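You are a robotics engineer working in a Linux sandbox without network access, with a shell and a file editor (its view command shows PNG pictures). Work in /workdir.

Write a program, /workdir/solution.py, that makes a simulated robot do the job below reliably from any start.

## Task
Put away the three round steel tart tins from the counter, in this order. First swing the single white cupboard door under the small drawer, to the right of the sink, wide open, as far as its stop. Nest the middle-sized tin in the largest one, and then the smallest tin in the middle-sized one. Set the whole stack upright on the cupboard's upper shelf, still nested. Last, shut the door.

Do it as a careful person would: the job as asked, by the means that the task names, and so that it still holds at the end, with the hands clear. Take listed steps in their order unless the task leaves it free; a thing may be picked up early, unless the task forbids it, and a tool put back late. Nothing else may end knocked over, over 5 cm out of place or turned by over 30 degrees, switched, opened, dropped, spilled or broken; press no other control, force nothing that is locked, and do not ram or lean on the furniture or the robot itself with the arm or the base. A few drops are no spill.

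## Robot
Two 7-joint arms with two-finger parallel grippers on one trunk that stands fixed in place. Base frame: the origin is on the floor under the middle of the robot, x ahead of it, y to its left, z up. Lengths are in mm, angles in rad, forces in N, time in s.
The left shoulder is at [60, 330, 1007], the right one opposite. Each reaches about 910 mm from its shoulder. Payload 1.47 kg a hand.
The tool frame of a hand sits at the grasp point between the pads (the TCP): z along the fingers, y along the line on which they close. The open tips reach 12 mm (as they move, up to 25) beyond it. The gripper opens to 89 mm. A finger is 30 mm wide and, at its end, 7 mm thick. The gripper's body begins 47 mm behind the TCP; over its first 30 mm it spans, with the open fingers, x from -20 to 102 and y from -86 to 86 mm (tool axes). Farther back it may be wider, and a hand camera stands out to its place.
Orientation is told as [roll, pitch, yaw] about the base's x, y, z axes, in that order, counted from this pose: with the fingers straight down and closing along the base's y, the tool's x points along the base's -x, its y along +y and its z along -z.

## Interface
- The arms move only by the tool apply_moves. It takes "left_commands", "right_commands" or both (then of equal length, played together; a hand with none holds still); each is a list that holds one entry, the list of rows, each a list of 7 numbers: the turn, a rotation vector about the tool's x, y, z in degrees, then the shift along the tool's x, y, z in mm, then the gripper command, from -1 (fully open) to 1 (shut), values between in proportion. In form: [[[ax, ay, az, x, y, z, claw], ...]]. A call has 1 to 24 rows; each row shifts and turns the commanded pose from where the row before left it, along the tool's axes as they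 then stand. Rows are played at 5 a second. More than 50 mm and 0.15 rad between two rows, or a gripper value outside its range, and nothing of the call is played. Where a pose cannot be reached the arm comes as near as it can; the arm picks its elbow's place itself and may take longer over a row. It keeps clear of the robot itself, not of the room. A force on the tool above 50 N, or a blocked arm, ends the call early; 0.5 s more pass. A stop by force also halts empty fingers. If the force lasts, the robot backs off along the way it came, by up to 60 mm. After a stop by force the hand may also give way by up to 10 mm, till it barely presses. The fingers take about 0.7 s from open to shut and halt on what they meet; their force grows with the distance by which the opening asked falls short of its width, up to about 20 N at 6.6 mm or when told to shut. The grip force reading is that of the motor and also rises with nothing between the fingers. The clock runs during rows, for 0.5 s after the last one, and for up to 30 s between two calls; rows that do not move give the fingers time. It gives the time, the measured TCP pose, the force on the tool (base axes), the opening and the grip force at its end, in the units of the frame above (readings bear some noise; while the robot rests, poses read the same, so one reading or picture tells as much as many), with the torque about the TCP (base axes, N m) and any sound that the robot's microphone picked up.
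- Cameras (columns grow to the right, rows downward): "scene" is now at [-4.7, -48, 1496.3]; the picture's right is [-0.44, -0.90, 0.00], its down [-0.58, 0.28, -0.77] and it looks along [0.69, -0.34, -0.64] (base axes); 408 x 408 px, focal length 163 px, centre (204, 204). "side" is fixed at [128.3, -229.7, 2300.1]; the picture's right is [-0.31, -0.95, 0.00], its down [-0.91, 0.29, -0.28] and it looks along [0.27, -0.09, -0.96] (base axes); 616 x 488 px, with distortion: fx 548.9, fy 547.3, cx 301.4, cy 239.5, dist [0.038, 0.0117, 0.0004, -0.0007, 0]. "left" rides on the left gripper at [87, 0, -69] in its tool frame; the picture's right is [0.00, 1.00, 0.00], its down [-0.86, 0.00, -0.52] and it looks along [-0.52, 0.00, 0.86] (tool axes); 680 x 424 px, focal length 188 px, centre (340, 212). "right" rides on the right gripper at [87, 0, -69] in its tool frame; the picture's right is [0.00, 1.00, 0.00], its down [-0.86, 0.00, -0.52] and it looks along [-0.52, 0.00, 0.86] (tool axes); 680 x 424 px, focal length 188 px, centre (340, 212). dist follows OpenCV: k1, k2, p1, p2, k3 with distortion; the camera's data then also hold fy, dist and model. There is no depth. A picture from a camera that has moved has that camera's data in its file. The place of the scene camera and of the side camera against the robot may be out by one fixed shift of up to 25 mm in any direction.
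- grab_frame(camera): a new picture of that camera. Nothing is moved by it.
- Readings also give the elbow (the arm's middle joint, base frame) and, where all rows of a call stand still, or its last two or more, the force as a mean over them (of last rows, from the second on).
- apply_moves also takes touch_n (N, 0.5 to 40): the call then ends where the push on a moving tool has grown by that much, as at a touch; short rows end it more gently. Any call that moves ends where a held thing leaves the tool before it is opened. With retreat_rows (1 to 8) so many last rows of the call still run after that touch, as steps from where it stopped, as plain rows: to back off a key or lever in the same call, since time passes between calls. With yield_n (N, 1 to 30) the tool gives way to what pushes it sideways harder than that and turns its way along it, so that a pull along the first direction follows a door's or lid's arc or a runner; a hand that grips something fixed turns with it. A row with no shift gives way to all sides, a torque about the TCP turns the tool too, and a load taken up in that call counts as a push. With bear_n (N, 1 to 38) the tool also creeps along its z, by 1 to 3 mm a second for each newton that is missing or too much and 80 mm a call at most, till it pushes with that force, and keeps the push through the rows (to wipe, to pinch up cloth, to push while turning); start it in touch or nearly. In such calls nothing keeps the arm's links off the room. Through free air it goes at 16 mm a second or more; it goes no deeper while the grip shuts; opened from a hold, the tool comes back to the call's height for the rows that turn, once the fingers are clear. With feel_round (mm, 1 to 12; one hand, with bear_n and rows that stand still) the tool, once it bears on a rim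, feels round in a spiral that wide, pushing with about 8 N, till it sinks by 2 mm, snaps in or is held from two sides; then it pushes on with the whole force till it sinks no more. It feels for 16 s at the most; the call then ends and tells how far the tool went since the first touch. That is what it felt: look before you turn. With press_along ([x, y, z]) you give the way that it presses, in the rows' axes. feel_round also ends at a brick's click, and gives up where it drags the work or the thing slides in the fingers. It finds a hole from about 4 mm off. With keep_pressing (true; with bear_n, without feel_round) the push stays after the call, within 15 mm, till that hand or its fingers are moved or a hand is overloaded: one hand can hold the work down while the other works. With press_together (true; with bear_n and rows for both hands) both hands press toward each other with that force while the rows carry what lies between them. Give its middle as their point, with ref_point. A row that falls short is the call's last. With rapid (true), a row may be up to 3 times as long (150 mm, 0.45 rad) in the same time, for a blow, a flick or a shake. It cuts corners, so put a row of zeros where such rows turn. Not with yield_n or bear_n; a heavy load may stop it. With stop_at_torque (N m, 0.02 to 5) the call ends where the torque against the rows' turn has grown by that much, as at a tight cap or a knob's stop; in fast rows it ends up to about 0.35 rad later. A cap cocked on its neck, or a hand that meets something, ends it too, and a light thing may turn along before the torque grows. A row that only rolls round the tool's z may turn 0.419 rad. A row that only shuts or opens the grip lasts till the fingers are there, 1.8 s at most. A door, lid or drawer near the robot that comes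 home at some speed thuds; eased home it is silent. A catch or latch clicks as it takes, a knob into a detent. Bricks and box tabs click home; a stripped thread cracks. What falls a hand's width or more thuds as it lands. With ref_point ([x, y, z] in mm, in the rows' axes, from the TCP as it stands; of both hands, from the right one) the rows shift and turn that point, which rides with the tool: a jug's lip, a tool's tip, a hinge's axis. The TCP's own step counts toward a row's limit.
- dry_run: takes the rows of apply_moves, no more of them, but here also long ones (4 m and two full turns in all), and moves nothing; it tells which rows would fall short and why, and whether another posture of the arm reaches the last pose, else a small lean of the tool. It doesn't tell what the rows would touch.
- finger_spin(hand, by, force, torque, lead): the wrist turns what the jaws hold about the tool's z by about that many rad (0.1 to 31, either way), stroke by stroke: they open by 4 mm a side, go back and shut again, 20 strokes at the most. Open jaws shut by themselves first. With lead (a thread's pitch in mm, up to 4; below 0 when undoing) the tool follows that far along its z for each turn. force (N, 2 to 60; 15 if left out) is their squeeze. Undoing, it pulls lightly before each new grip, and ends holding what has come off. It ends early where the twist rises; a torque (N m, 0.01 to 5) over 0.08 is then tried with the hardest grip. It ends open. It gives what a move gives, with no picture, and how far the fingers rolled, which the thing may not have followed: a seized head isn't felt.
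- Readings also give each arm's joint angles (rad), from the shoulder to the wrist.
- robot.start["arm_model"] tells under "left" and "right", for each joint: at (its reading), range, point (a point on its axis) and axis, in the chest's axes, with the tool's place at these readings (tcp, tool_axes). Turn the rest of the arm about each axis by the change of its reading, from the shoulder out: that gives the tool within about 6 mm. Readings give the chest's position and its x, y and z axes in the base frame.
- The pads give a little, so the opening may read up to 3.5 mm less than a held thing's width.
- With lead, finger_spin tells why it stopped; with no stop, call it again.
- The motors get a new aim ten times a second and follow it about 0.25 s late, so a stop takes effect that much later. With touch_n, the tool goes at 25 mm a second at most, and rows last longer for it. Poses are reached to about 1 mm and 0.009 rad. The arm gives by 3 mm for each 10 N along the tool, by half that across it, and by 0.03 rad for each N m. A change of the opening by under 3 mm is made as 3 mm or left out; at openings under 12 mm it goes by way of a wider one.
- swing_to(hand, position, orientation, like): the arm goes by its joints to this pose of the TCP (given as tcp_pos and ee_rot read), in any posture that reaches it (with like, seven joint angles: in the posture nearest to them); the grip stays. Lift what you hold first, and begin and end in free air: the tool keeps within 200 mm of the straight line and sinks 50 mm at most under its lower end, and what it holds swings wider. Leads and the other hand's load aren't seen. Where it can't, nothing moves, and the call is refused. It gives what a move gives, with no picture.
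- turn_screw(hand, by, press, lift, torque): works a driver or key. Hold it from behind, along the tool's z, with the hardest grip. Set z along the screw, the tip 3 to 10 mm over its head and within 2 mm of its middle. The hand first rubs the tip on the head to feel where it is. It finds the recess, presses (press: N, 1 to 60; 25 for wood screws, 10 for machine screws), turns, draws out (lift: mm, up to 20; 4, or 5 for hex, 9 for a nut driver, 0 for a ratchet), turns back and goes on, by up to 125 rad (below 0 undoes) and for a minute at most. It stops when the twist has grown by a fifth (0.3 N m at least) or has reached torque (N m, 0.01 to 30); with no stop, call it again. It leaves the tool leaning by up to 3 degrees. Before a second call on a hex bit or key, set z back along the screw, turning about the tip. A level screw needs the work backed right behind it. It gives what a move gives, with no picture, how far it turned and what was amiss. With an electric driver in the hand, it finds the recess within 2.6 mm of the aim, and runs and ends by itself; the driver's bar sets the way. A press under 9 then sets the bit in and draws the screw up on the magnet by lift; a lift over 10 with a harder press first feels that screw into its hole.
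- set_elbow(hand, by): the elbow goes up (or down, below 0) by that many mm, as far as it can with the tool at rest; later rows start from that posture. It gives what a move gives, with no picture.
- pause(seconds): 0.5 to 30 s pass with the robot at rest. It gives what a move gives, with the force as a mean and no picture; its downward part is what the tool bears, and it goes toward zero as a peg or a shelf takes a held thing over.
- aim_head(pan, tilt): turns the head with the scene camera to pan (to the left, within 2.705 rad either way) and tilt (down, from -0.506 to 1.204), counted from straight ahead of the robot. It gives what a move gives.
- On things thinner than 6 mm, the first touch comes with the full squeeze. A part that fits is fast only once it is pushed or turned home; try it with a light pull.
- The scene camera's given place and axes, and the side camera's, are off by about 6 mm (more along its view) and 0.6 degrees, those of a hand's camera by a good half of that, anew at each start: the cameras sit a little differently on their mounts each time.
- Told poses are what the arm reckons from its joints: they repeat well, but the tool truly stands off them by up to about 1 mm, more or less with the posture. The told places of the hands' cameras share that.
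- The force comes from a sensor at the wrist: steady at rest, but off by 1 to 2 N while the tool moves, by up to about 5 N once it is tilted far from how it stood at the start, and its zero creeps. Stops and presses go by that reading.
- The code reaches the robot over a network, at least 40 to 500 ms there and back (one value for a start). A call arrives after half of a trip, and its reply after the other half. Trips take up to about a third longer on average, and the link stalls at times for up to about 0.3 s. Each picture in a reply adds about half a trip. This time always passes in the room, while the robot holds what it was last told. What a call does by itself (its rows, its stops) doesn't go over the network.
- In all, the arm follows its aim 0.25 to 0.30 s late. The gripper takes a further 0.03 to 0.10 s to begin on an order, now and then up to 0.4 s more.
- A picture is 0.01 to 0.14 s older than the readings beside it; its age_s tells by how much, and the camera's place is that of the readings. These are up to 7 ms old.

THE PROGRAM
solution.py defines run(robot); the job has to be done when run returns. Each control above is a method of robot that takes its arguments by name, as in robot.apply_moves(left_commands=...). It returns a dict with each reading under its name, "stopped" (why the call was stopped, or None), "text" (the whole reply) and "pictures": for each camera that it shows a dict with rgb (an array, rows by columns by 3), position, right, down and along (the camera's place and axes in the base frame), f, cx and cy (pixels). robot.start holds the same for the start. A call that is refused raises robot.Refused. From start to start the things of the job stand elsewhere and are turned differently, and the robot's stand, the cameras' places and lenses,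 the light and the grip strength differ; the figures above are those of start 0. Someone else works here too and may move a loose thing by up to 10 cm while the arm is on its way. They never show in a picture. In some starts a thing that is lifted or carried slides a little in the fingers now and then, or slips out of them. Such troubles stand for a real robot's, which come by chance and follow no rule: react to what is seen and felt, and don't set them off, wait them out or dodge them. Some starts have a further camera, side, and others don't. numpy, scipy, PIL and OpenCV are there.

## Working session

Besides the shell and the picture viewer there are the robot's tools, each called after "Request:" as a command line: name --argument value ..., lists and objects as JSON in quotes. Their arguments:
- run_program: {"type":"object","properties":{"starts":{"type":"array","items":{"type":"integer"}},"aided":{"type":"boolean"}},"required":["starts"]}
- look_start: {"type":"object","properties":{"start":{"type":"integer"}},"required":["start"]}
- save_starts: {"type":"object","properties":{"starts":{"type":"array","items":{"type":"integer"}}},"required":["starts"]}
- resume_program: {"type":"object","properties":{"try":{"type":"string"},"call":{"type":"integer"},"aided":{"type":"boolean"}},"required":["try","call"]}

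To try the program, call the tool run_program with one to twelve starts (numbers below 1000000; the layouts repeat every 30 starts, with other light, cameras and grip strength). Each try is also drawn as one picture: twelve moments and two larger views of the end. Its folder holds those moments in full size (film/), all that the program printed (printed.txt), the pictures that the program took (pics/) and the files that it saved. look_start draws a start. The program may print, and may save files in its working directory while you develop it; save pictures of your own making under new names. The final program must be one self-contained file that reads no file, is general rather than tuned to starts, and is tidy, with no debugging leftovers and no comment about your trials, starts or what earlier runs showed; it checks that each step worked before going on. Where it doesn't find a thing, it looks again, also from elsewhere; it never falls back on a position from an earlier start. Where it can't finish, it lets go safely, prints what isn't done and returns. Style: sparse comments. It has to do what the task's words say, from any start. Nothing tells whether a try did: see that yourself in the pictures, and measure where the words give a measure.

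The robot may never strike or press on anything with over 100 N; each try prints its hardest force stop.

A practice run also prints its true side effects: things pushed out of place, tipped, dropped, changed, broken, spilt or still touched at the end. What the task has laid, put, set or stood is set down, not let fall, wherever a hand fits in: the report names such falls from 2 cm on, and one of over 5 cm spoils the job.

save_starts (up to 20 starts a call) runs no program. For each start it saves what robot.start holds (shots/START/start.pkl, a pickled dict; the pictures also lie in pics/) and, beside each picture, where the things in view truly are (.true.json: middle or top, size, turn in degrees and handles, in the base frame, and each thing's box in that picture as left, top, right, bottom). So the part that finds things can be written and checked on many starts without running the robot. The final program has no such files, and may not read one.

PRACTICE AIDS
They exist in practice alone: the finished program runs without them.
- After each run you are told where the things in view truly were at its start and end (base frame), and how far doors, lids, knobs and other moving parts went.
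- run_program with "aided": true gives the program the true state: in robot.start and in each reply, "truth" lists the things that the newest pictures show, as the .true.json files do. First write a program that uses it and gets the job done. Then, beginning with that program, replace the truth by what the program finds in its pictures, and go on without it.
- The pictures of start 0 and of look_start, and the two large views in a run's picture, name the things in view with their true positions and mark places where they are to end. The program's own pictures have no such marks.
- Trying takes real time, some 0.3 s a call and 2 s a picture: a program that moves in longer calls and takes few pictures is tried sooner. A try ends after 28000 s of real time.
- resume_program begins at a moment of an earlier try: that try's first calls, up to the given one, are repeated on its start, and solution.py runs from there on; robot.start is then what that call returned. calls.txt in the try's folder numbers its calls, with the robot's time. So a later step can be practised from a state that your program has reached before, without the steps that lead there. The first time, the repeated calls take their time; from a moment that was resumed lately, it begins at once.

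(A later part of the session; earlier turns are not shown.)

```bash
cd /workdir && cat src/f_job.py dev/aided.py dev/util.py dev/build.py
```

```text
# ---------------------------------------------------------------- the job

LOOKOUTS = [((30, 200, 1210), (140, 200, COUNTER_Z)), ((0, 60, 1170), (150, 120, COUNTER_Z)),
            ((0, 380, 1170), (150, 330, COUNTER_Z)), ((120, 200, 1250), (260, 200, COUNTER_Z))]


class Job:
    def __init__(self, robot):
        self.room = Room()
        self.arms = Arms(robot, self.room)
        self.eyes = Eyes(robot, self.room)
        self.hand = None
        self.nested = []
        self.put_back = None

    @property
    def facing(self):
        return -self.room.heading

    def plan(self, what, move, **options):
        plan = self.room.best(move, **options)
        if plan is None:
            raise OutOfReach(f'no arm can {what}')
        log('plan', what, plan.hand, 'cost %.1f slack %.0f' % (plan.cost, plan.slack), plan.u)
        return plan

    def begin(self, plan, opening):
        """Get the other arm out of the way and this one to the first pose of its plan."""
        arms, hand = self.arms, plan.hand
        self.hand = other(hand)
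        arms.park(other(hand))
        self.hand = hand
        if opening < arms.asked[hand]:
            arms.grip(hand, opening)
        arms.travel(hand, plan.q[0])
        if opening > arms.asked[hand]:
            arms.grip(hand, opening)

    def view(self, place, target):
        self.begin(self.plan('look there', view_move(place, target)), FULL_OPEN)
        return self.picture('view')

    def picture(self, tag):
        return self.eyes.grab(self.hand, tag)

    def persist(self, step, tries, recover=None):
        """Do a step, and after a mishap get the hand clear and do it again."""
        for left in reversed(range(tries)):
            try:
                return step()
            except Mishap as mishap:
                if not left:
                    raise
                print(f'Trying again: {mishap}.')
                self.let_go()
                if recover:
                    recover()

    def let_go(self):
        """Set down whatever is held, where it came from, and draw the hand back."""
        arms, hand = self.arms, self.hand
        put_back, self.put_back = self.put_back, None
        if put_back and arms.holding(hand):
            put_back()
        elif hand:
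            if arms.asked[hand] == 0 and (put_back or arms.holding(hand)):
                arms.grip(hand, max(arms.opening(hand) + 20, KNOB_OPENING))
            arms.withdraw(hand)

    def find_cupboard(self):
        self.eyes.find_cupboard(self.arms)
        self.room.choose_rest()
        for place, target in LOOKOUTS:
            if self.eyes.refine_cupboard(self.view(place, target)):
                return self.survey()
        raise Trouble("the counter's edges were not found")

    def clear_hands(self):
        for self.hand in HANDS:
            self.arms.park(self.hand)

    # ------------------------------------------------------------ the door

    def open_door(self):
        if self.room.door < AJAR:
            self.pull_door()
        self.swing_door(DOOR_STOP)

    def shut_door(self):
        self.swing_door(0.0)

    def pull_door(self):
        arms, room = self.arms, self.room
        plan = self.plan('reach the knob', pull_move(KNOB, room.door))
        hand = plan.hand
        self.begin(plan, KNOB_OPENING)
        plan = room.redo(plan, pull_move(self.eyes.find_knob(self.picture('knob')), room.door))
        arms.follow(hand, plan.P[:3], plan.R[:3])
        self.picture('knob')
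        if arms.attempt(hand, plan.P[3], plan.R[3], step=3, touch_n=3):
            arms.follow(hand, arms.pose(hand)[0] - 3 * plan.R[3, :, 2])
        width = arms.grip(hand, 0, yield_n=6)
        log('knob', width, arms.force(hand), arms.pose(hand)[0] - plan.P[3])
        if abs(width - KNOB_WIDE) > 7:
            raise Mishap('the knob was missed')
        p, R = arms.pose(hand)
        angles = np.linspace(0, 1, 25)[1:] ** 1.4 * (plan.u[2] - room.door)
        for part in np.split(angles, [3, 8]):
            early = arms.attempt(hand, apply(turn(2, part), p), turn(2, part) @ R)
            log('pull', early, arms.force(hand), arms.opening(hand))
            if early:
                break
        room.door = self.door_angle(p @ turn(2, room.door))
        if early or not arms.holding(hand):
            raise Mishap(f'the door did not follow: {early}')
        arms.grip(hand, KNOB_OPENING)
        arms.withdraw(hand, 50)

    def swing_door(self, end):
        """Shove the door to an end of its travel, in two shoves if no arm can do it in one."""
        room = self.room
        start = np.clip(room.door, 0.15, DOOR_STOP) if end == 0 else min(room.door, DOOR_STOP - 0.15)
        try:
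            plan = self.plan('push the door', shove_move(start, end))
        except OutOfReach:
            half = (start + end) / 2
            self.shove(self.plan('push the door', shove_move(start, half)), start, half)
            start, plan = half, self.plan('push the door', shove_move(half, end))
        self.shove(plan, start, end)

    def shove(self, plan, start, end):
        arms, room, hand = self.arms, self.room, plan.hand
        side, last = np.sign(end - start), 3 + SHOVE_STEPS
        angles = np.linspace(start, end, SHOVE_STEPS + 1)
        P, R = plan.P[last] @ turn(2, end), turn(2, -end) @ plan.R[last]
        limit = {0: 0, DOOR_STOP: room.door_limit()}.get(end)
        near = end if limit is None else limit - side * 0.07
        free = 3 + np.flatnonzero(side * (near - angles) > 0)
        self.begin(plan, 0.0)
        arms.follow(hand, plan.P[1:3], plan.R[1:3], touch_n=10)
        arms.follow(hand, plan.P[3], plan.R[3], step=6)
        try:
            arms.follow(hand, [*plan.P[free], turn(2, near) @ P], [*plan.R[free], turn(2, near) @ R], step=16)
            log('shoved', arms.force(hand), 'posture error', room.joints[hand] - plan.q[last])
            if limit is not None:
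                self.press_home(P, R, side, limit, end)
        finally:
            room.door = np.clip(self.door_angle(P), 0, DOOR_STOP)
        swing = turn(2, room.door - end)
        arms.follow(hand, apply(swing, plan.P[last + 1:]), swing @ plan.R[last + 1:])
        self.picture('door')

    def door_angle(self, point):
        """The door's angle, if the TCP now stands at this point of the door's frame."""
        return (bearing(self.arms.pose(self.hand)[0]) - bearing(point) + 1) % (2 * np.pi) - 1

    def press_home(self, P, R, side, limit, end):
        """Ease the door on until it stands firm, which has to be at its limit or beyond."""
        before = None
        for push in (5, 9, 15, 24):
            now = self.door_angle(P)
            swing = turn(2, now + side * np.arange(0.008, max(side * (end - now), 0) + 0.06, 0.008))
            felt = self.arms.attempt(self.hand, apply(swing, P), swing @ R, touch_n=push)
            reached = side * (self.door_angle(P) - limit)
            log('home', bool(felt), np.degrees(self.door_angle(P)), self.arms.force(self.hand))
            if not felt:
                break
            if before is not None and reached - before < 0.004 and reached > -0.035:
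                return
            before = reached
        raise Mishap("the door's stop was not felt where it should be")

    # ------------------------------------------------------------ the tins

    def survey(self):
        """Find all three tins, and which of them are nested."""
        room, found = self.room, {}
        for place, target in LOOKOUTS:
            found.update(self.eyes.find_tins(self.view(place, target)))
            room.tins, self.nested = dict(found), []
            if 'large' in found and len(found) < len(TINS):
                self.check_stack(self.view(found['large'] + [-35, 0, 175], found['large']))
            if len(room.tins) + len(self.nested) == len(TINS):
                log('survey', room.tins, self.nested)
                return
        raise Trouble('not all three tins were found')

    def look(self, name):
        """Note where the tins in view stand; returns how far the named one is from where it was thought to be."""
        room, before = self.room, self.room.tins[name]
        seen = self.eyes.find_tins(self.picture('look'), room.tins)
        if name not in seen:
            raise Mishap(f'the {name} tin is not in sight')
        room.tins.update({n: foot for n, foot in seen.items() if n in room.tins})
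        return np.linalg.norm(room.tins[name] - before)

    def check_stack(self, picture):
        """Note which tins sit right down in the large one; one that is stuck on top counts as loose."""
        room = self.room
        feet = self.eyes.find_stack(picture, room.tins['large'])
        if 'large' not in feet:
            raise Mishap('the stack is not in sight')
        self.nested = []
        for outer, inner in zip(TINS, list(TINS)[1:]):
            if inner not in feet or not seated(feet[inner], feet[outer]):
                break
            self.nested.append(inner)
        room.tins = {n: foot for n, foot in {**room.tins, **feet}.items() if n not in self.nested}
        log('stack', feet, self.nested)

    def take(self, name, move, **options):
        """Grip a tin from above, following it if it has been moved; returns the plan and where the tin sits in the hand."""
        arms, room, plan = self.arms, self.room, None
        for _ in range(6):
            if plan is None or plan.slack < -3:
                plan = self.plan(f'take the {name} tin', move(), **options)
                self.begin(plan, grip_opening(name))
            hand = plan.hand
            for k, tolerance in enumerate((15, 6, 4)):
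                if arms.attempt(hand, plan.P[k], plan.R[k], **({'touch_n': 3} if k == GRIP else {})):
                    break
                shift = self.look(name)
                plan = room.redo(plan, move(), k)
                if shift > tolerance:
                    log('shifted', k, shift)
                    break
            else:
                width = arms.grip(hand, 0)
                log('width', width, arms.force(hand))
                held = self.eyes.find_held(self.picture('gripped'), name, room.tins[name], UP)
                if 1.7 * TINS[name] < width < 2 * TINS[name] + 3 and held is not None:
                    p, R = arms.pose(hand)
                    self.put_back = lambda: self.set_down(name, [p + CARRY_HIGH * UP, p], R)
                    return plan, (held[0] - p) @ R, UP @ R
                arms.grip(hand, grip_opening(name))
            arms.follow(hand, vec(*arms.pose(hand)[0][:2], plan.P[0, 2]))
        raise Mishap(f'the {name} tin could not be gripped')

    def in_hand(self, picture, name, offset, upright):
        """Where the held tin sits in the fingers now: its foot and its axis, in the tool's axes."""
        p, R = self.arms.pose(self.hand)
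        held = self.arms.holding(self.hand) and self.eyes.find_held(picture, name, p + R @ offset, R @ upright)
        if not held:
            raise Mishap(f'the {name} tin is no longer seen in the fingers')
        log('in hand', (held[0] - p) @ R - offset, np.degrees(np.cross(held[1] @ R, upright)))
        return (held[0] - p) @ R, held[1] @ R

    def set_down(self, name, way, R):
        """Carry the held tin along `way`, lower it until it is felt to stand, let go and rise."""
        arms, hand = self.arms, self.hand
        p = arms.pose(hand)[0]
        arms.follow(hand, vec(*p[:2], max(p[2], way[0][2])))
        arms.follow(hand, [*way[:-1], way[-1] + 16 * UP], R, step=20)
        arms.attempt(hand, vec(*way[-1][:2], way[-1][2] - 30), R, step=2, touch_n=2)
        self.put_back = None
        arms.grip(hand, grip_opening(name))
        arms.follow(hand, arms.pose(hand)[0] + HOVER * UP)

    def move_aside(self, name):
        """Stand a tin on a free patch near the counter's front, where it is easy to reach."""
        room = self.room
        spots = np.array([(x, y, COUNTER_Z) for x in (30, 70, 110) for y in range(40, 400, 40)], float)
        room_left = cdist(spots[:, :2], np.array(list(room.tins.values()))[:, :2]).min(1)
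        distance = cdist(spots, room.from_base(list(SHOULDER.values()))).sum(1)
        spot = spots[np.argmin(distance + 20 * np.maximum(130 - room_left, 0))]
        plan, _, _ = self.take(name, lambda: transfer_move(name, room.tins[name], spot, self.facing, False))
        self.arms.follow(plan.hand, plan.P[LIFTED:SIGHT + 1], plan.R[LIFTED:SIGHT + 1], step=20)
        self.set_down(name, plan.P[[SIGHT, SIGHT + 2]], plan.R[SIGHT])
        room.tins[name] = spot
        self.look(name)

    def nest(self, name):
        arms, room = self.arms, self.room
        if room.tins[name][2] > COUNTER_Z + 3:
            self.move_aside(name)
        move = lambda: transfer_move(name, room.tins[name], room.tins['large'], self.facing, True)
        try:
            plan, offset, upright = self.take(name, move)
        except OutOfReach:
            self.move_aside(max((name, 'large'), key=lambda n: np.linalg.norm(room.tins[n][:2] - room.from_base([0, 0, 0])[:2])))
            raise Mishap('the tins stood too far apart')
        hand, heading, tilt = plan.hand, self.facing + plan.u[1] + plan.u[2], plan.u[0]
        outer = (['large'] + self.nested)[-1]
        arms.follow(hand, plan.P[LIFTED:SIGHT + 1], plan.R[LIFTED:SIGHT + 1], step=20)
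        for _ in range(4):
            picture = self.picture('sight')
            before = room.tins['large']
            target = self.eyes.find_stack(picture, before).get(outer)
            if target is None:
                raise Mishap(f'the {outer} tin is not in sight')
            room.tins['large'] = vec(*target[:2], COUNTER_Z)
            if np.linalg.norm(room.tins['large'] - before) < 8:
                break
            plan = room.redo(plan, move(), SIGHT)
            if plan.slack < -3:
                raise Mishap('the large tin was moved out of reach')
            arms.follow(hand, plan.P[SIGHT], plan.R[SIGHT], step=20)
        now, axis = self.in_hand(picture, name, offset, upright)
        if np.linalg.norm(now - offset) > 5 or axis @ upright < np.cos(0.1):
            raise Mishap(f'the {name} tin slid in the fingers')
        self.enter(name, target + TIN_HIGH * UP, heading, tilt, now, axis)
        self.put_back = None
        arms.grip(hand, 2 * TINS[name] + 12)
        arms.follow(hand, arms.pose(hand)[0] + 45 * UP - 25 * forward(heading))
        del room.tins[name]
        self.check_stack(self.picture('stack'))
        if name not in self.nested:
            raise Mishap(f'the {name} tin did not go in')

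    def enter(self, name, rim, heading, tilt, offset, axis):
        """The fit is close, so dip the foot's far edge into the rim and level the tin while that edge draws the outer tin along."""
        arms, hand = self.arms, self.hand
        tilt -= np.arcsin(pointing(0, tilt)[0] @ axis) * -1
        ahead, lean = forward(heading), dip_lean(name)
        edge = offset + TINS[name] * ahead @ pointing(heading, tilt)
        keys = np.array([(-8, 10, 1), (-8, -4, 1), (3, -4.5, 1), (7, -6, 0.67), (12, -6.5, 0.27), (13, -7, 0)])
        keys = between(list(keys[:, None]), (4, 4, 5, 6, 3))[0]
        R = pointing(heading, tilt - lean * keys[:, 2])
        P = rim + (TINS[name] + keys[:, :1]) * ahead + keys[:, 1:2] * UP - R @ edge
        arms.follow(hand, P[0], R[0], step=15)
        self.picture('entry')
        free = arms.force(hand)[2]
        arms.follow(hand, P[1:], R[1:])
        log('entered', arms.force(hand)[2] - free, arms.opening(hand))
        if arms.force(hand)[2] - free > 4:
            raise Mishap(f'the {name} tin caught on the rim')

    def shelve(self):
        arms, room = self.arms, self.room
        placing = self.plan('reach the shelf', shelve_move(), effort=3)
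        hand, tilt = placing.hand, placing.u[0]
        try:
            plan, offset, upright = self.take('large', lambda: lift_move(room.tins['large'], tilt, self.facing),
                                              hands=[hand], near=placing.q[0])
        except OutOfReach:
            self.move_aside('large')
            raise Mishap('the stack stood too far off')
        arms.follow(hand, plan.P[LIFTED], plan.R[LIFTED], step=12)
        offset, upright = self.in_hand(self.picture('lifted'), 'large', offset, upright)
        room.tins, put_down = {}, self.put_back
        carry = lambda q: arms.travel(hand, q, TINS['large'] + 2, upright)
        self.put_back = lambda: (carry(plan.q[LIFTED]), put_down())
        carry(placing.q[0])
        now, axis = self.in_hand(self.picture('arrived'), 'large', offset, upright)
        spot, R = vec(*placing.u[2:4], SHELF_Z), placing.R[-1]
        way = placing.P + spot - R @ now - placing.P[-1]
        arms.follow(hand, way[1:-1], R, step=15)
        felt = arms.attempt(hand, way[-1] - 8 * UP, R, step=2, touch_n=2)
        log('set', bool(felt), arms.pose(hand)[0] - way[-1], arms.force(hand), 'posture error', room.joints[hand] - placing.q[-1])
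        if not felt or arms.pose(hand)[0][2] > way[-1, 2] + 12:
            raise Mishap('the shelf was not felt where it should be')
        self.put_back = None
        arms.grip(hand, FULL_OPEN)
        arms.follow(hand, way[-2::-1], R, step=15)
        feet = self.eyes.find_stack(self.picture('shelf'), spot)
        log('shelf', feet)
        if not (len(feet) == 3 and seated(feet['middle'], feet['large']) and seated(feet['small'], feet['middle'])):
            raise Trouble('the nested stack is not seen on the shelf')

    def stow(self):
        for name in ('middle', 'small'):
            if name not in self.nested:
                self.nest(name)
        self.shelve()

    def undone(self, index):
        steps = ['open the door', *(f'nest the {name} tin' for name in ('middle', 'small') if name not in self.nested),
                 'set the stack on the shelf', 'shut the door', 'clear the hands']
        return steps[(0, 0, 1, -2, -1)[index]:]


def seated(inner, outer):
    return np.linalg.norm(inner[:2] - outer[:2]) < 4 and inner[2] - outer[2] < TIN_FLOOR + 4


def run(robot):
    job = Job(robot)
    steps = [(job.find_cupboard, 2, None), (job.open_door, 4, None), (job.stow, 12, job.survey),
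             (job.shut_door, 4, None), (job.clear_hands, 2, None)]
    for index, step in enumerate(steps):
        try:
            job.persist(*step)
        except (Trouble, robot.Refused) as trouble:
            print(f'Stopped: {trouble}. Not done: {", ".join(job.undone(index))}.')
            try:
                job.let_go()
            except (Trouble, robot.Refused) as trouble:
                print(f'The hand could not be drawn clear: {trouble}.')
            return
    print('The tins stand nested on the upper shelf and the door is shut.')
import pickle
def fmt(x):
    if isinstance(x, np.ndarray): return x.round(2 if np.abs(x).max() < 4 else 1).tolist()
    if isinstance(x, dict): return {k: fmt(v) for k, v in x.items()}
    if isinstance(x, (float, np.floating)): return round(float(x), 2)
    return x
def log(*a): print(*[fmt(x) for x in a], flush=True)
class Eyes:
    def __init__(self, robot, room):
        self.robot, self.room = robot, room
        self.log = []
    def grab(self, camera, tag):
        rep = self.robot.grab_frame(camera=camera)
        self.T = rep['truth']
        self.log.append(dict(tag=tag, name=None, camera=camera, pic=rep['pictures'][camera], truth=self.T, origin=self.room.origin, heading=self.room.heading, door=self.room.door,
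            readings={k: v for k, v in self.arms.readings.items() if k not in ('pictures', 'truth', 'text')}))
        pickle.dump(self.log, open('log.pkl', 'wb'))
        if tag == 'door': log('door', [t['now'] for t in self.T if t['name'] == 'pan cabinet door'])
        return self.T
    def tins(self, T=None):
        out = {}
        for t in T or self.T:
            if 'tart' in t['name']:
                n = min(TINS, key=lambda n: abs(2 * TINS[n] - t['size'][0]))
                out[n] = self.room.from_base(t['centre']) - 11 * UP
        return out
    def find_cupboard(self, arms):
        self.arms = arms
        d = [t for t in self.robot.start['truth'] if t['name'] == 'pan cabinet door'][0]
        p = np.array(d['pivot']); h = np.array(d['handles'][0])
        th = np.arctan2(h[1] - p[1], h[0] - p[0]) - np.arctan2(360, -23) - np.radians(d['now'])
        self.room.origin, self.room.heading = np.array([p[0], p[1], 0.0]), np.round(th / np.radians(45)) * np.radians(45)
    def refine_cupboard(self, T): return True
    def find_tins(self, T, known=None):
        return {n: f for n, f in self.tins(T).items() if abs(f[2] - COUNTER_Z) < 2 or (known and n in known)}
    def find_stack(self, T, near):
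        t = self.tins(T)
        return {n: f for n, f in t.items() if 'large' in t and np.linalg.norm(f - t['large']) < 40}
    def find_knob(self, T): return KNOB
    def find_held(self, T, name, foot, axis):
        log('true tilt', [t['tilt'] for t in T if 'tart' in t['name'] and abs(t['size'][0] - 2 * TINS[name]) < 3])
        return self.tins(T)[name], axis
import json,cv2,numpy as np,pickle,glob,sys
sys.path.insert(0,'/workdir/dev')
from mont import mont
from base import *
def loadpic(f):
    d=json.load(open(f[:-4]+'.json'))
    for k in ('position','right','down','along'): d[k]=np.array(d[k])
    if 'dist' in d: d['dist']=np.array(d['dist'])
    d['rgb']=cv2.imread(f)[:,:,::-1].copy(); return d
def proj(c,P):
    d=np.asarray(P,float)-c['position']; z=d@c['along']; x=d@c['right']/z; y=d@c['down']/z
    if 'dist' in c:
        k1,k2,p1,p2,k3=c['dist']; r=x*x+y*y; g=1+k1*r+k2*r*r+k3*r**3
        x,y=x*g+2*p1*x*y+p2*(r+2*x*x),y*g+p1*(r+2*y*y)+2*p2*x*y
    return np.stack([c['cx']+c['f']*x,c['cy']+c.get('fy',c['f'])*y],-1),z
def ray(c,u,v):
    r=c['along']+c['right']*(u-c['cx'])/c['f']+c['down']*(v-c['cy'])/c['f']; return r/np.linalg.norm(r)
def ortho(c,O,U,V,nu,nv):
    """image[v,u] = world O+u*U+v*V"""
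    u,v=np.meshgrid(np.arange(nu),np.arange(nv))
    P=np.asarray(O,float)+u[...,None]*np.asarray(U,float)+v[...,None]*np.asarray(V,float)
    px,z=proj(c,P); px[z<=1]=-100
    return cv2.remap(c['rgb'],(px[...,0]-.5).astype('f4'),(px[...,1]-.5).astype('f4'),cv2.INTER_CUBIC)
def truth(s):
    th={}
    for f in glob.glob(f'/workdir/shots/{s}/pics/*.true.json'):
        for t in json.load(open(f))['things']: th[(t['name'],tuple(t['centre']))]=t
    return list(th.values())
def frame(s):
    return door_frame([t for t in truth(s) if t['name']!='right sink cabinet door'])
def start(s): return pickle.load(open(f'/workdir/shots/{s}/start.pkl','rb'))
def bgr(i): return np.ascontiguousarray(i[:,:,::-1])
import sys,glob
parts=sorted(glob.glob('/workdir/src/*.py'))
txt=''.join(open(p).read() for p in parts)
open('/workdir/dev/core.py','w').write(txt)
extra=''.join('\n\n'+open('/workdir/dev/'+a).read() for a in sys.argv[1:] if a!='-')
if '-' not in sys.argv: open('/workdir/solution.py','w').write(txt+extra)
```

```bash
cd /workdir; ls runs | tail -30; cat runs/018_start7/printed.txt | tail -40; ls runs/018_start7
```

```text
003_start6
004_start6
006_start2
007_start2
008_start6
009_start6
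010_start0
011_start0
012_start0
013_start0
014_start0
015_start4
016_start14
016_start4
017_start17
017_start19
017_start2
017_start27
018_start1
018_start13
018_start18
018_start24
018_start27
018_start3
018_start7
018_start8
true tilt [0]
true tilt [0]
in hand [-1.05, 1.58, 0.09] [0.0, 0.0, 0.0]
entered 0.0 55.6
stack {'middle': [229.8, 289.2, 919.0], 'large': [228.4, 289.2, 915.0]} ['middle']
plan take the small tin left cost 0.3 slack 22 [0.48, 1.56, -0.06]
width 43.6 [-0.64, 0.07, 0.8]
true tilt [0]
true tilt [1]
in hand [0.68, -0.19, 0.18] [-0.0, 0.0, -0.0]
entered 0.0 43.6
stack {'middle': [238.3, 296.3, 919.0], 'large': [237.6, 297.0, 915.0], 'small': [239.0, 297.0, 923.0]} ['middle', 'small']
plan reach the shelf left cost 0.6 slack 19 [1.0, 0.1, 115.3, 228.6, 47.8, -48.8, 40.5]
plan take the large tin left cost 1.3 slack 16 [1.58]
width 64.8 [-0.99, -0.42, 0.7]
true tilt [0]
true tilt [0]
in hand [0.18, -0.58, 0.07] [-0.0, -0.0, -0.0]
true tilt [0]
in hand [1.26, -1.32, 1.36] [0.0, -0.0, 0.0]
Trying again: the left arm stopped short: stopped in row 9 (left hand): the arm was blocked (forearm on something outside); the commanded pose is now the measured one.
plan look there left cost 0.0 slack 76 [0.15, -0.08, -0.05, 0.67]
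plan look there left cost 0.0 slack 32 [0.04, -0.15, -0.0, 0.7]
stack {'middle': [236.9, 296.3, 919.0], 'large': [236.9, 296.3, 915.0], 'small': [236.2, 295.6, 923.0]} ['middle', 'small']
survey {'large': [236.9, 296.3, 915.0]} ['middle', 'small']
plan reach the shelf left cost 0.5 slack 19 [1.0, 0.2, 115.3, 246.6, 55.1, -18.5, 50.1]
plan take the large tin left cost 1.2 slack 16 [1.53]
width 65.6 [-0.99, -0.28, 0.9]
true tilt [0]
true tilt [0]
in hand [0.23, 0.32, 0.34] [-0.0, -0.0, -0.0]
true tilt [0]
in hand [0.7, -1.29, 1.63] [-0.0, 0.0, -0.0]
set True [-5.8, -9.2, 3.8] [-0.28, -0.14, 0.8] posture error [0.03, 0.01, -0.02, -0.03, 0.04, 0.01, -0.02]
Trying again: the left arm stopped short: stopped in row 2 (left hand): the arm was blocked; the commanded pose is now the measured one.
plan look there left cost 0.1 slack 38 [0.03, -0.15, -0.05, 0.7]
plan look there left cost 0.0 slack 40 [0.0, 0.11, 0.03, 0.53]
plan look there left cost 0.2 slack 75 [0.15, -0.15, 0.02, 0.3]
plan look there left cost 0.0 slack 75 [-0.15, 0.15, 0.01, 0.43]
Stopped: not all three tins were found. Not done: nest the middle tin, nest the small tin, set the stack on the shelf, shut the door, clear the hands.
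calls.txt
film
film.png
log.pkl
pics
printed.txt
solution.py
```

```bash
cd /workdir && cat dev/t_plan.py dev/base.py dev/t1.py dev/showlog.py dev/mont.py; cat py
```

```text
import sys,time
from util import frame,truth,start,np
from core import *
def mk(s):
    r=Room(); r.origin,r.heading=frame(s); d=start(s)
    T=sorted([t for t in truth(s) if 'tart' in t['name']],key=lambda t:-t['size'][0])
    r.tins={n:r.from_base(t['centre'])-11*UP for n,t in zip(TINS,T)}
    r.joints={h:np.array(d[h+'_joint angles']) for h in HANDS}
    r.choose_rest(); r.joints=dict(r.rest)
    return r
def show(p): return 'None' if p is None else '%s c%.1f s%.0f u%s'%(p.hand[0],p.cost,p.slack,p.u.round(2).tolist())
STANDS=[0,1,2,3,5,6,10,13,19,22,7,8,11,17,18,24,27]
import numpy as np, cv2, pickle
from scipy.spatial.transform import Rotation as Rot
np.set_printoptions(precision=2, suppress=True, linewidth=160)
R0 = np.diag([-1.0, 1.0, -1.0])
def rpy_to_R(a): return Rot.from_euler('xyz', a).as_matrix() @ R0
def R_to_rpy(R): return Rot.from_matrix(R @ R0).as_euler('xyz')
def Rz(a): return Rot.from_euler('z', a).as_matrix()
def tool_R(head, tilt, flip=False):
    """fingers point along heading `head`, `tilt` from straight down; camera on the far/top side unless flip"""
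    R = Rz(head) @ Rot.from_euler('y', -tilt).as_matrix() @ np.diag([1.0, -1.0, -1.0])
    return R @ Rz(np.pi) if flip else R
class Arm:
    def __init__(s, robot, hand):
        s.r, s.h = robot, hand
        s.last = robot.start; s.claw = -1.0
    def take(s, rep):
        s.last = rep; return rep
    @property
    def p(s): return np.array(s.last[s.h + '_tcp_pos'], float)
    @property
    def R(s): return rpy_to_R(s.last[s.h + '_ee_rot'])
    @property
    def q(s): return np.array(s.last[s.h + '_joint angles'], float)
    def rows(s, poses, step=40, turn=0.13):
        p, R = s.p, s.R; out = []
        for P, Q in poses:
            rv = Rot.from_matrix(R.T @ Q).as_rotvec()
            n = max(1, int(np.ceil(max(np.linalg.norm(P - p) / step, np.linalg.norm(rv) / turn))))
            d = (P - p) / n; dR = Rot.from_rotvec(rv / n).as_matrix()
            for i in range(n):
                out.append([*np.degrees(rv / n), *(R.T @ d), s.claw]); R = R @ dR
            p = np.array(P, float)
        return [[float(v) for v in r] for r in out]
    def play(s, rows, **kw):
        for i in range(0, len(rows), 24):
            rep = s.take(s.r.apply_moves(**{s.h + '_commands': [rows[i:i + 24]]}, **kw))
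            if rep['stopped']: print('STOP', rep['stopped']); break
        return rep
    def go(s, P, Q=None, step=40, turn=0.13, **kw):
        return s.play(s.rows([(np.array(P, float), s.R if Q is None else Q)], step, turn), **kw)
    def grip(s, c):
        s.claw = c; return s.play([[0, 0, 0, 0, 0, 0, float(c)]])
    def swing(s, P, Q, like=None):
        kw = {} if like is None else {'like': [float(v) for v in like]}
        return s.take(s.r.swing_to(hand=s.h, position=[float(v) for v in P], orientation=[float(v) for v in R_to_rpy(Q)], **kw))
    def say(s, tag):
        l = s.last; h = s.h
        print(tag, 't', l['time_s'], 'p', s.p, 'rot', l[h + '_ee_rot'], 'F', l[h + '_ft_force'], 'M', l[h + '_moment'], 'op', l[h + '_opening'], 'gf', l[h + '_gripper_force'], 'q', s.q, 'el', l[h + '_elbow'])
def door_frame(truth):
    d = [t for t in truth if 'door' in t['name']][0]
    p = np.array(d['pivot']); h = np.array(d['handles'][0])
    th = np.arctan2(h[1] - p[1], h[0] - p[0]) - np.arctan2(360, -23) - np.radians(d['now'])
    th = np.round(th / np.radians(45)) * np.radians(45)
    return np.array([p[0], p[1], 0.0]), th
from t_plan import *
for s in (2,17):
  for k in range(2):
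    r=mk(s); r.door=DOOR_STOP; r.random=np.random.default_rng(k)
    for h in HANDS:
        p=r.search(h,shelve_move(),effort=3); print(s,show(p),p.q[-1].round(2), r.clearance(p.hand,p.q,FULL_OPEN,None,('shelf',),36).min(0).round())
import sys,pickle
from util import *
run=sys.argv[1]; L=pickle.load(open(f'runs/{run}/log.pkl','rb'))
if len(sys.argv)==2:
    for i,e in enumerate(L): print(i,e['tag'],e['name'],e['camera'],e['readings']['time_s'])
else:
    cols=int(sys.argv[2]); sc=float(sys.argv[3]); x0,y0,x1,y1=map(int,sys.argv[4].split(','))
    idx=list(map(int,sys.argv[5:]))
    mont([bgr(L[i]['pic']['rgb'][y0:y1,x0:x1]) for i in idx],cols,'view/m.png',sc,[f"{i} {L[i]['tag']}" for i in idx])
import sys,cv2,numpy as np
def mont(files,cols,out,scale=1.0,labels=None):
    ims=[cv2.imread(f) if isinstance(f,str) else f for f in files]
    ims=[cv2.resize(i,None,fx=scale,fy=scale,interpolation=cv2.INTER_AREA if scale<1 else cv2.INTER_CUBIC) for i in ims]
    h=max(i.shape[0] for i in ims);w=max(i.shape[1] for i in ims)
    rows=(len(ims)+cols-1)//cols
    M=np.zeros((rows*h,cols*w,3),np.uint8)
    for k,i in enumerate(ims):
        i=i.copy()
        if labels: cv2.putText(i,str(labels[k]),(4,16),0,0.55,(0,255,255),2)
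        M[k//cols*h:k//cols*h+i.shape[0],k%cols*w:k%cols*w+i.shape[1]]=i
    cv2.imwrite(out,M)
if __name__=='__main__':
    mont(sys.argv[4:],int(sys.argv[1]),sys.argv[3],float(sys.argv[2]),[f.split('/')[-1] for f in sys.argv[4:]])
#!/bin/bash
cd /workdir; PYTHONPATH=/workdir/dev:/workdir:$PYTHONPATH exec python3 "$@"
```

```bash
cd /workdir && grep -n "blocked" runs/018_start7/calls.txt runs/018_start8/calls.txt | cut -c1-400; head -c 1200 runs/018_start7/calls.txt; grep -v "true tilt" runs/018_start8/printed.txt | tail -32 | cut -c1-220; ls runs/018_start7/film
```

```text
1 2.1 s swing_to
2 3.9 s swing_to
3 5.7 s swing_to
4 8.1 s swing_to
5 9.9 s swing_to
6 11.6 s swing_to
7 13.3 s swing_to
8 13.4 s grab_frame
9 14.7 s swing_to
10 14.9 s grab_frame
11 18.7 s apply_moves
12 21.2 s swing_to
13 23.5 s swing_to
14 25.1 s swing_to
15 26.4 s swing_to
16 26.6 s grab_frame
17 28.1 s apply_moves
18 28.2 s grab_frame
19 30.8 s apply_moves
20 32.6 s apply_moves
21 33.9 s apply_moves
22 35.5 s apply_moves
23 39.4 s apply_moves
24 41.5 s apply_moves
25 43.0 s apply_moves
26 47.8 s apply_moves
27 50.2 s swing_to
28 52.3 s swing_to
29 53.7 s swing_to
30 55.0 s swing_to
31 57.1 s swing_to
32 60.6 s apply_moves
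33 62.4 s apply_moves
34 68.8 s apply_moves
35 71.6 s apply_moves
36 72.9 s apply_moves
37 74.5 s apply_moves
38 74.7 s grab_frame
39 79.3 s swing_to
40 81.6 s swing_to
41 83.2 s swing_to
42 85.0 s apply_moves
43 88.2 s swing_to
44 90.5 s swing_to
45 91.9 s swing_to
46 93.2 s swing_to
47 94.8 s swing_to
48 96.3 s swing_to
49 97.9 s apply_moves
50 98.1 s grab_frame
51 99.2 s apply_moves
52 99.4 s grab_frame
53 101.4 s apply_moves
54 101.5 s grab_frame
55 103.4 s apply_moves
56 103.6 s grab_frame
57 109.1 s apply_moves
58 110.4 s apply_moves
59 110.5 s grab_fraplan take the large tin left cost 1.3 slack 16 [1.26]
width 65.5 [-0.57, 0.85, -1.8]
in hand [0.33, 0.14, 0.01] [0.0, 0.0, 0.0]
in hand [0.3, -0.82, 0.26] [0.0, -0.0, 0.0]
Trying again: the left arm stopped short: stopped in row 9 (left hand): the arm was blocked (forearm on something outside); the commanded pose is now the measured one.
plan look there left cost 0.0 slack 90 [0.15, -0.02, -0.01, 0.65]
plan look there left cost 0.0 slack 51 [-0.12, -0.15, 0.05, 0.45]
stack {'middle': [243.2, 316.8, 919.0], 'large': [242.5, 316.1, 915.0], 'small': [244.7, 318.2, 923.0]} ['middle', 'small']
survey {'large': [242.5, 316.1, 915.0]} ['middle', 'small']
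plan reach the shelf left cost 0.6 slack 19 [1.0, 0.0, 115.1, 278.6, 79.6, -6.1, 43.0]
plan take the large tin left cost 1.2 slack 16 [1.22]
width 62.8 [-0.21, 1.2, -1.8]
in hand [0.23, -0.75, 0.17] [-0.0, -0.0, -0.0]
in hand [-5.5, -0.0, 1.8] [0.0, 0.0, 0.0]
Trying again: the left arm stopped short: stopped in row 9 (left hand): the arm was blocked (forearm on something outside); the commanded pose is now the measured one.
plan look there left cost 0.0 slack 90 [0.15, -0.01, -0.02, 0.55]
plan look there left cost 0.0 slack 41 [-0.13, -0.15, -0.01, 0.36]
stack {'middle': [242.5, 314.7, 919.0], 'large': [243.2, 315.4, 915.0], 'small': [242.5, 313.2, 923.0]} ['middle', 'small']
survey {'large': [243.2, 315.4, 915.0]} ['middle', 'small']
plan reach the shelf left cost 0.6 slack 19 [1.0, -0.0, 115.2, 274.6, 41.9, -48.1, 43.4]
plan take the large tin left cost 1.2 slack 16 [1.25]
width 63.1 [-0.07, 1.2, -1.6]
in hand [-0.32, 0.73, -0.5] [-0.0, -0.0, -0.0]
in hand [-5.3, 1.3, 3.4] [0.0, -0.0, 0.0]
set True [-0.89, -0.58, 0.72] [-0.64, 0.92, -1.9] posture error [0.03, -0.05, -0.05, 0.08, 0.03, -0.04, 0.03]
shelf {'middle': [115.3, 275.1, 424.0], 'large': [113.8, 275.1, 420.0], 'small': [116.7, 276.5, 428.0]}
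plan push the door right cost 4.3 slack 1 [315.9, 674.5, 0.3, -0.1, -2.7, 0.3, 0.8, -0.6]
shoved [-1.2, -1.06, -0.6] posture error [-0.03, -0.03, -0.01, 0.05, -0.02, 0.06, -0.05]
home True 0.04 [-1.7, -0.99, -0.9]
home True 0.07 [-1.63, -1.2, -0.6]
door [0.0]
The tins stand nested on the upper shelf and the door is shut.
00_0s.png
01_19s.png
02_31s.png
03_54s.png
04_74s.png
05_93s.png
06_109s.png
07_133s.png
08_158s.png
09_187s.png
10_209s.png
11_243s.png
```

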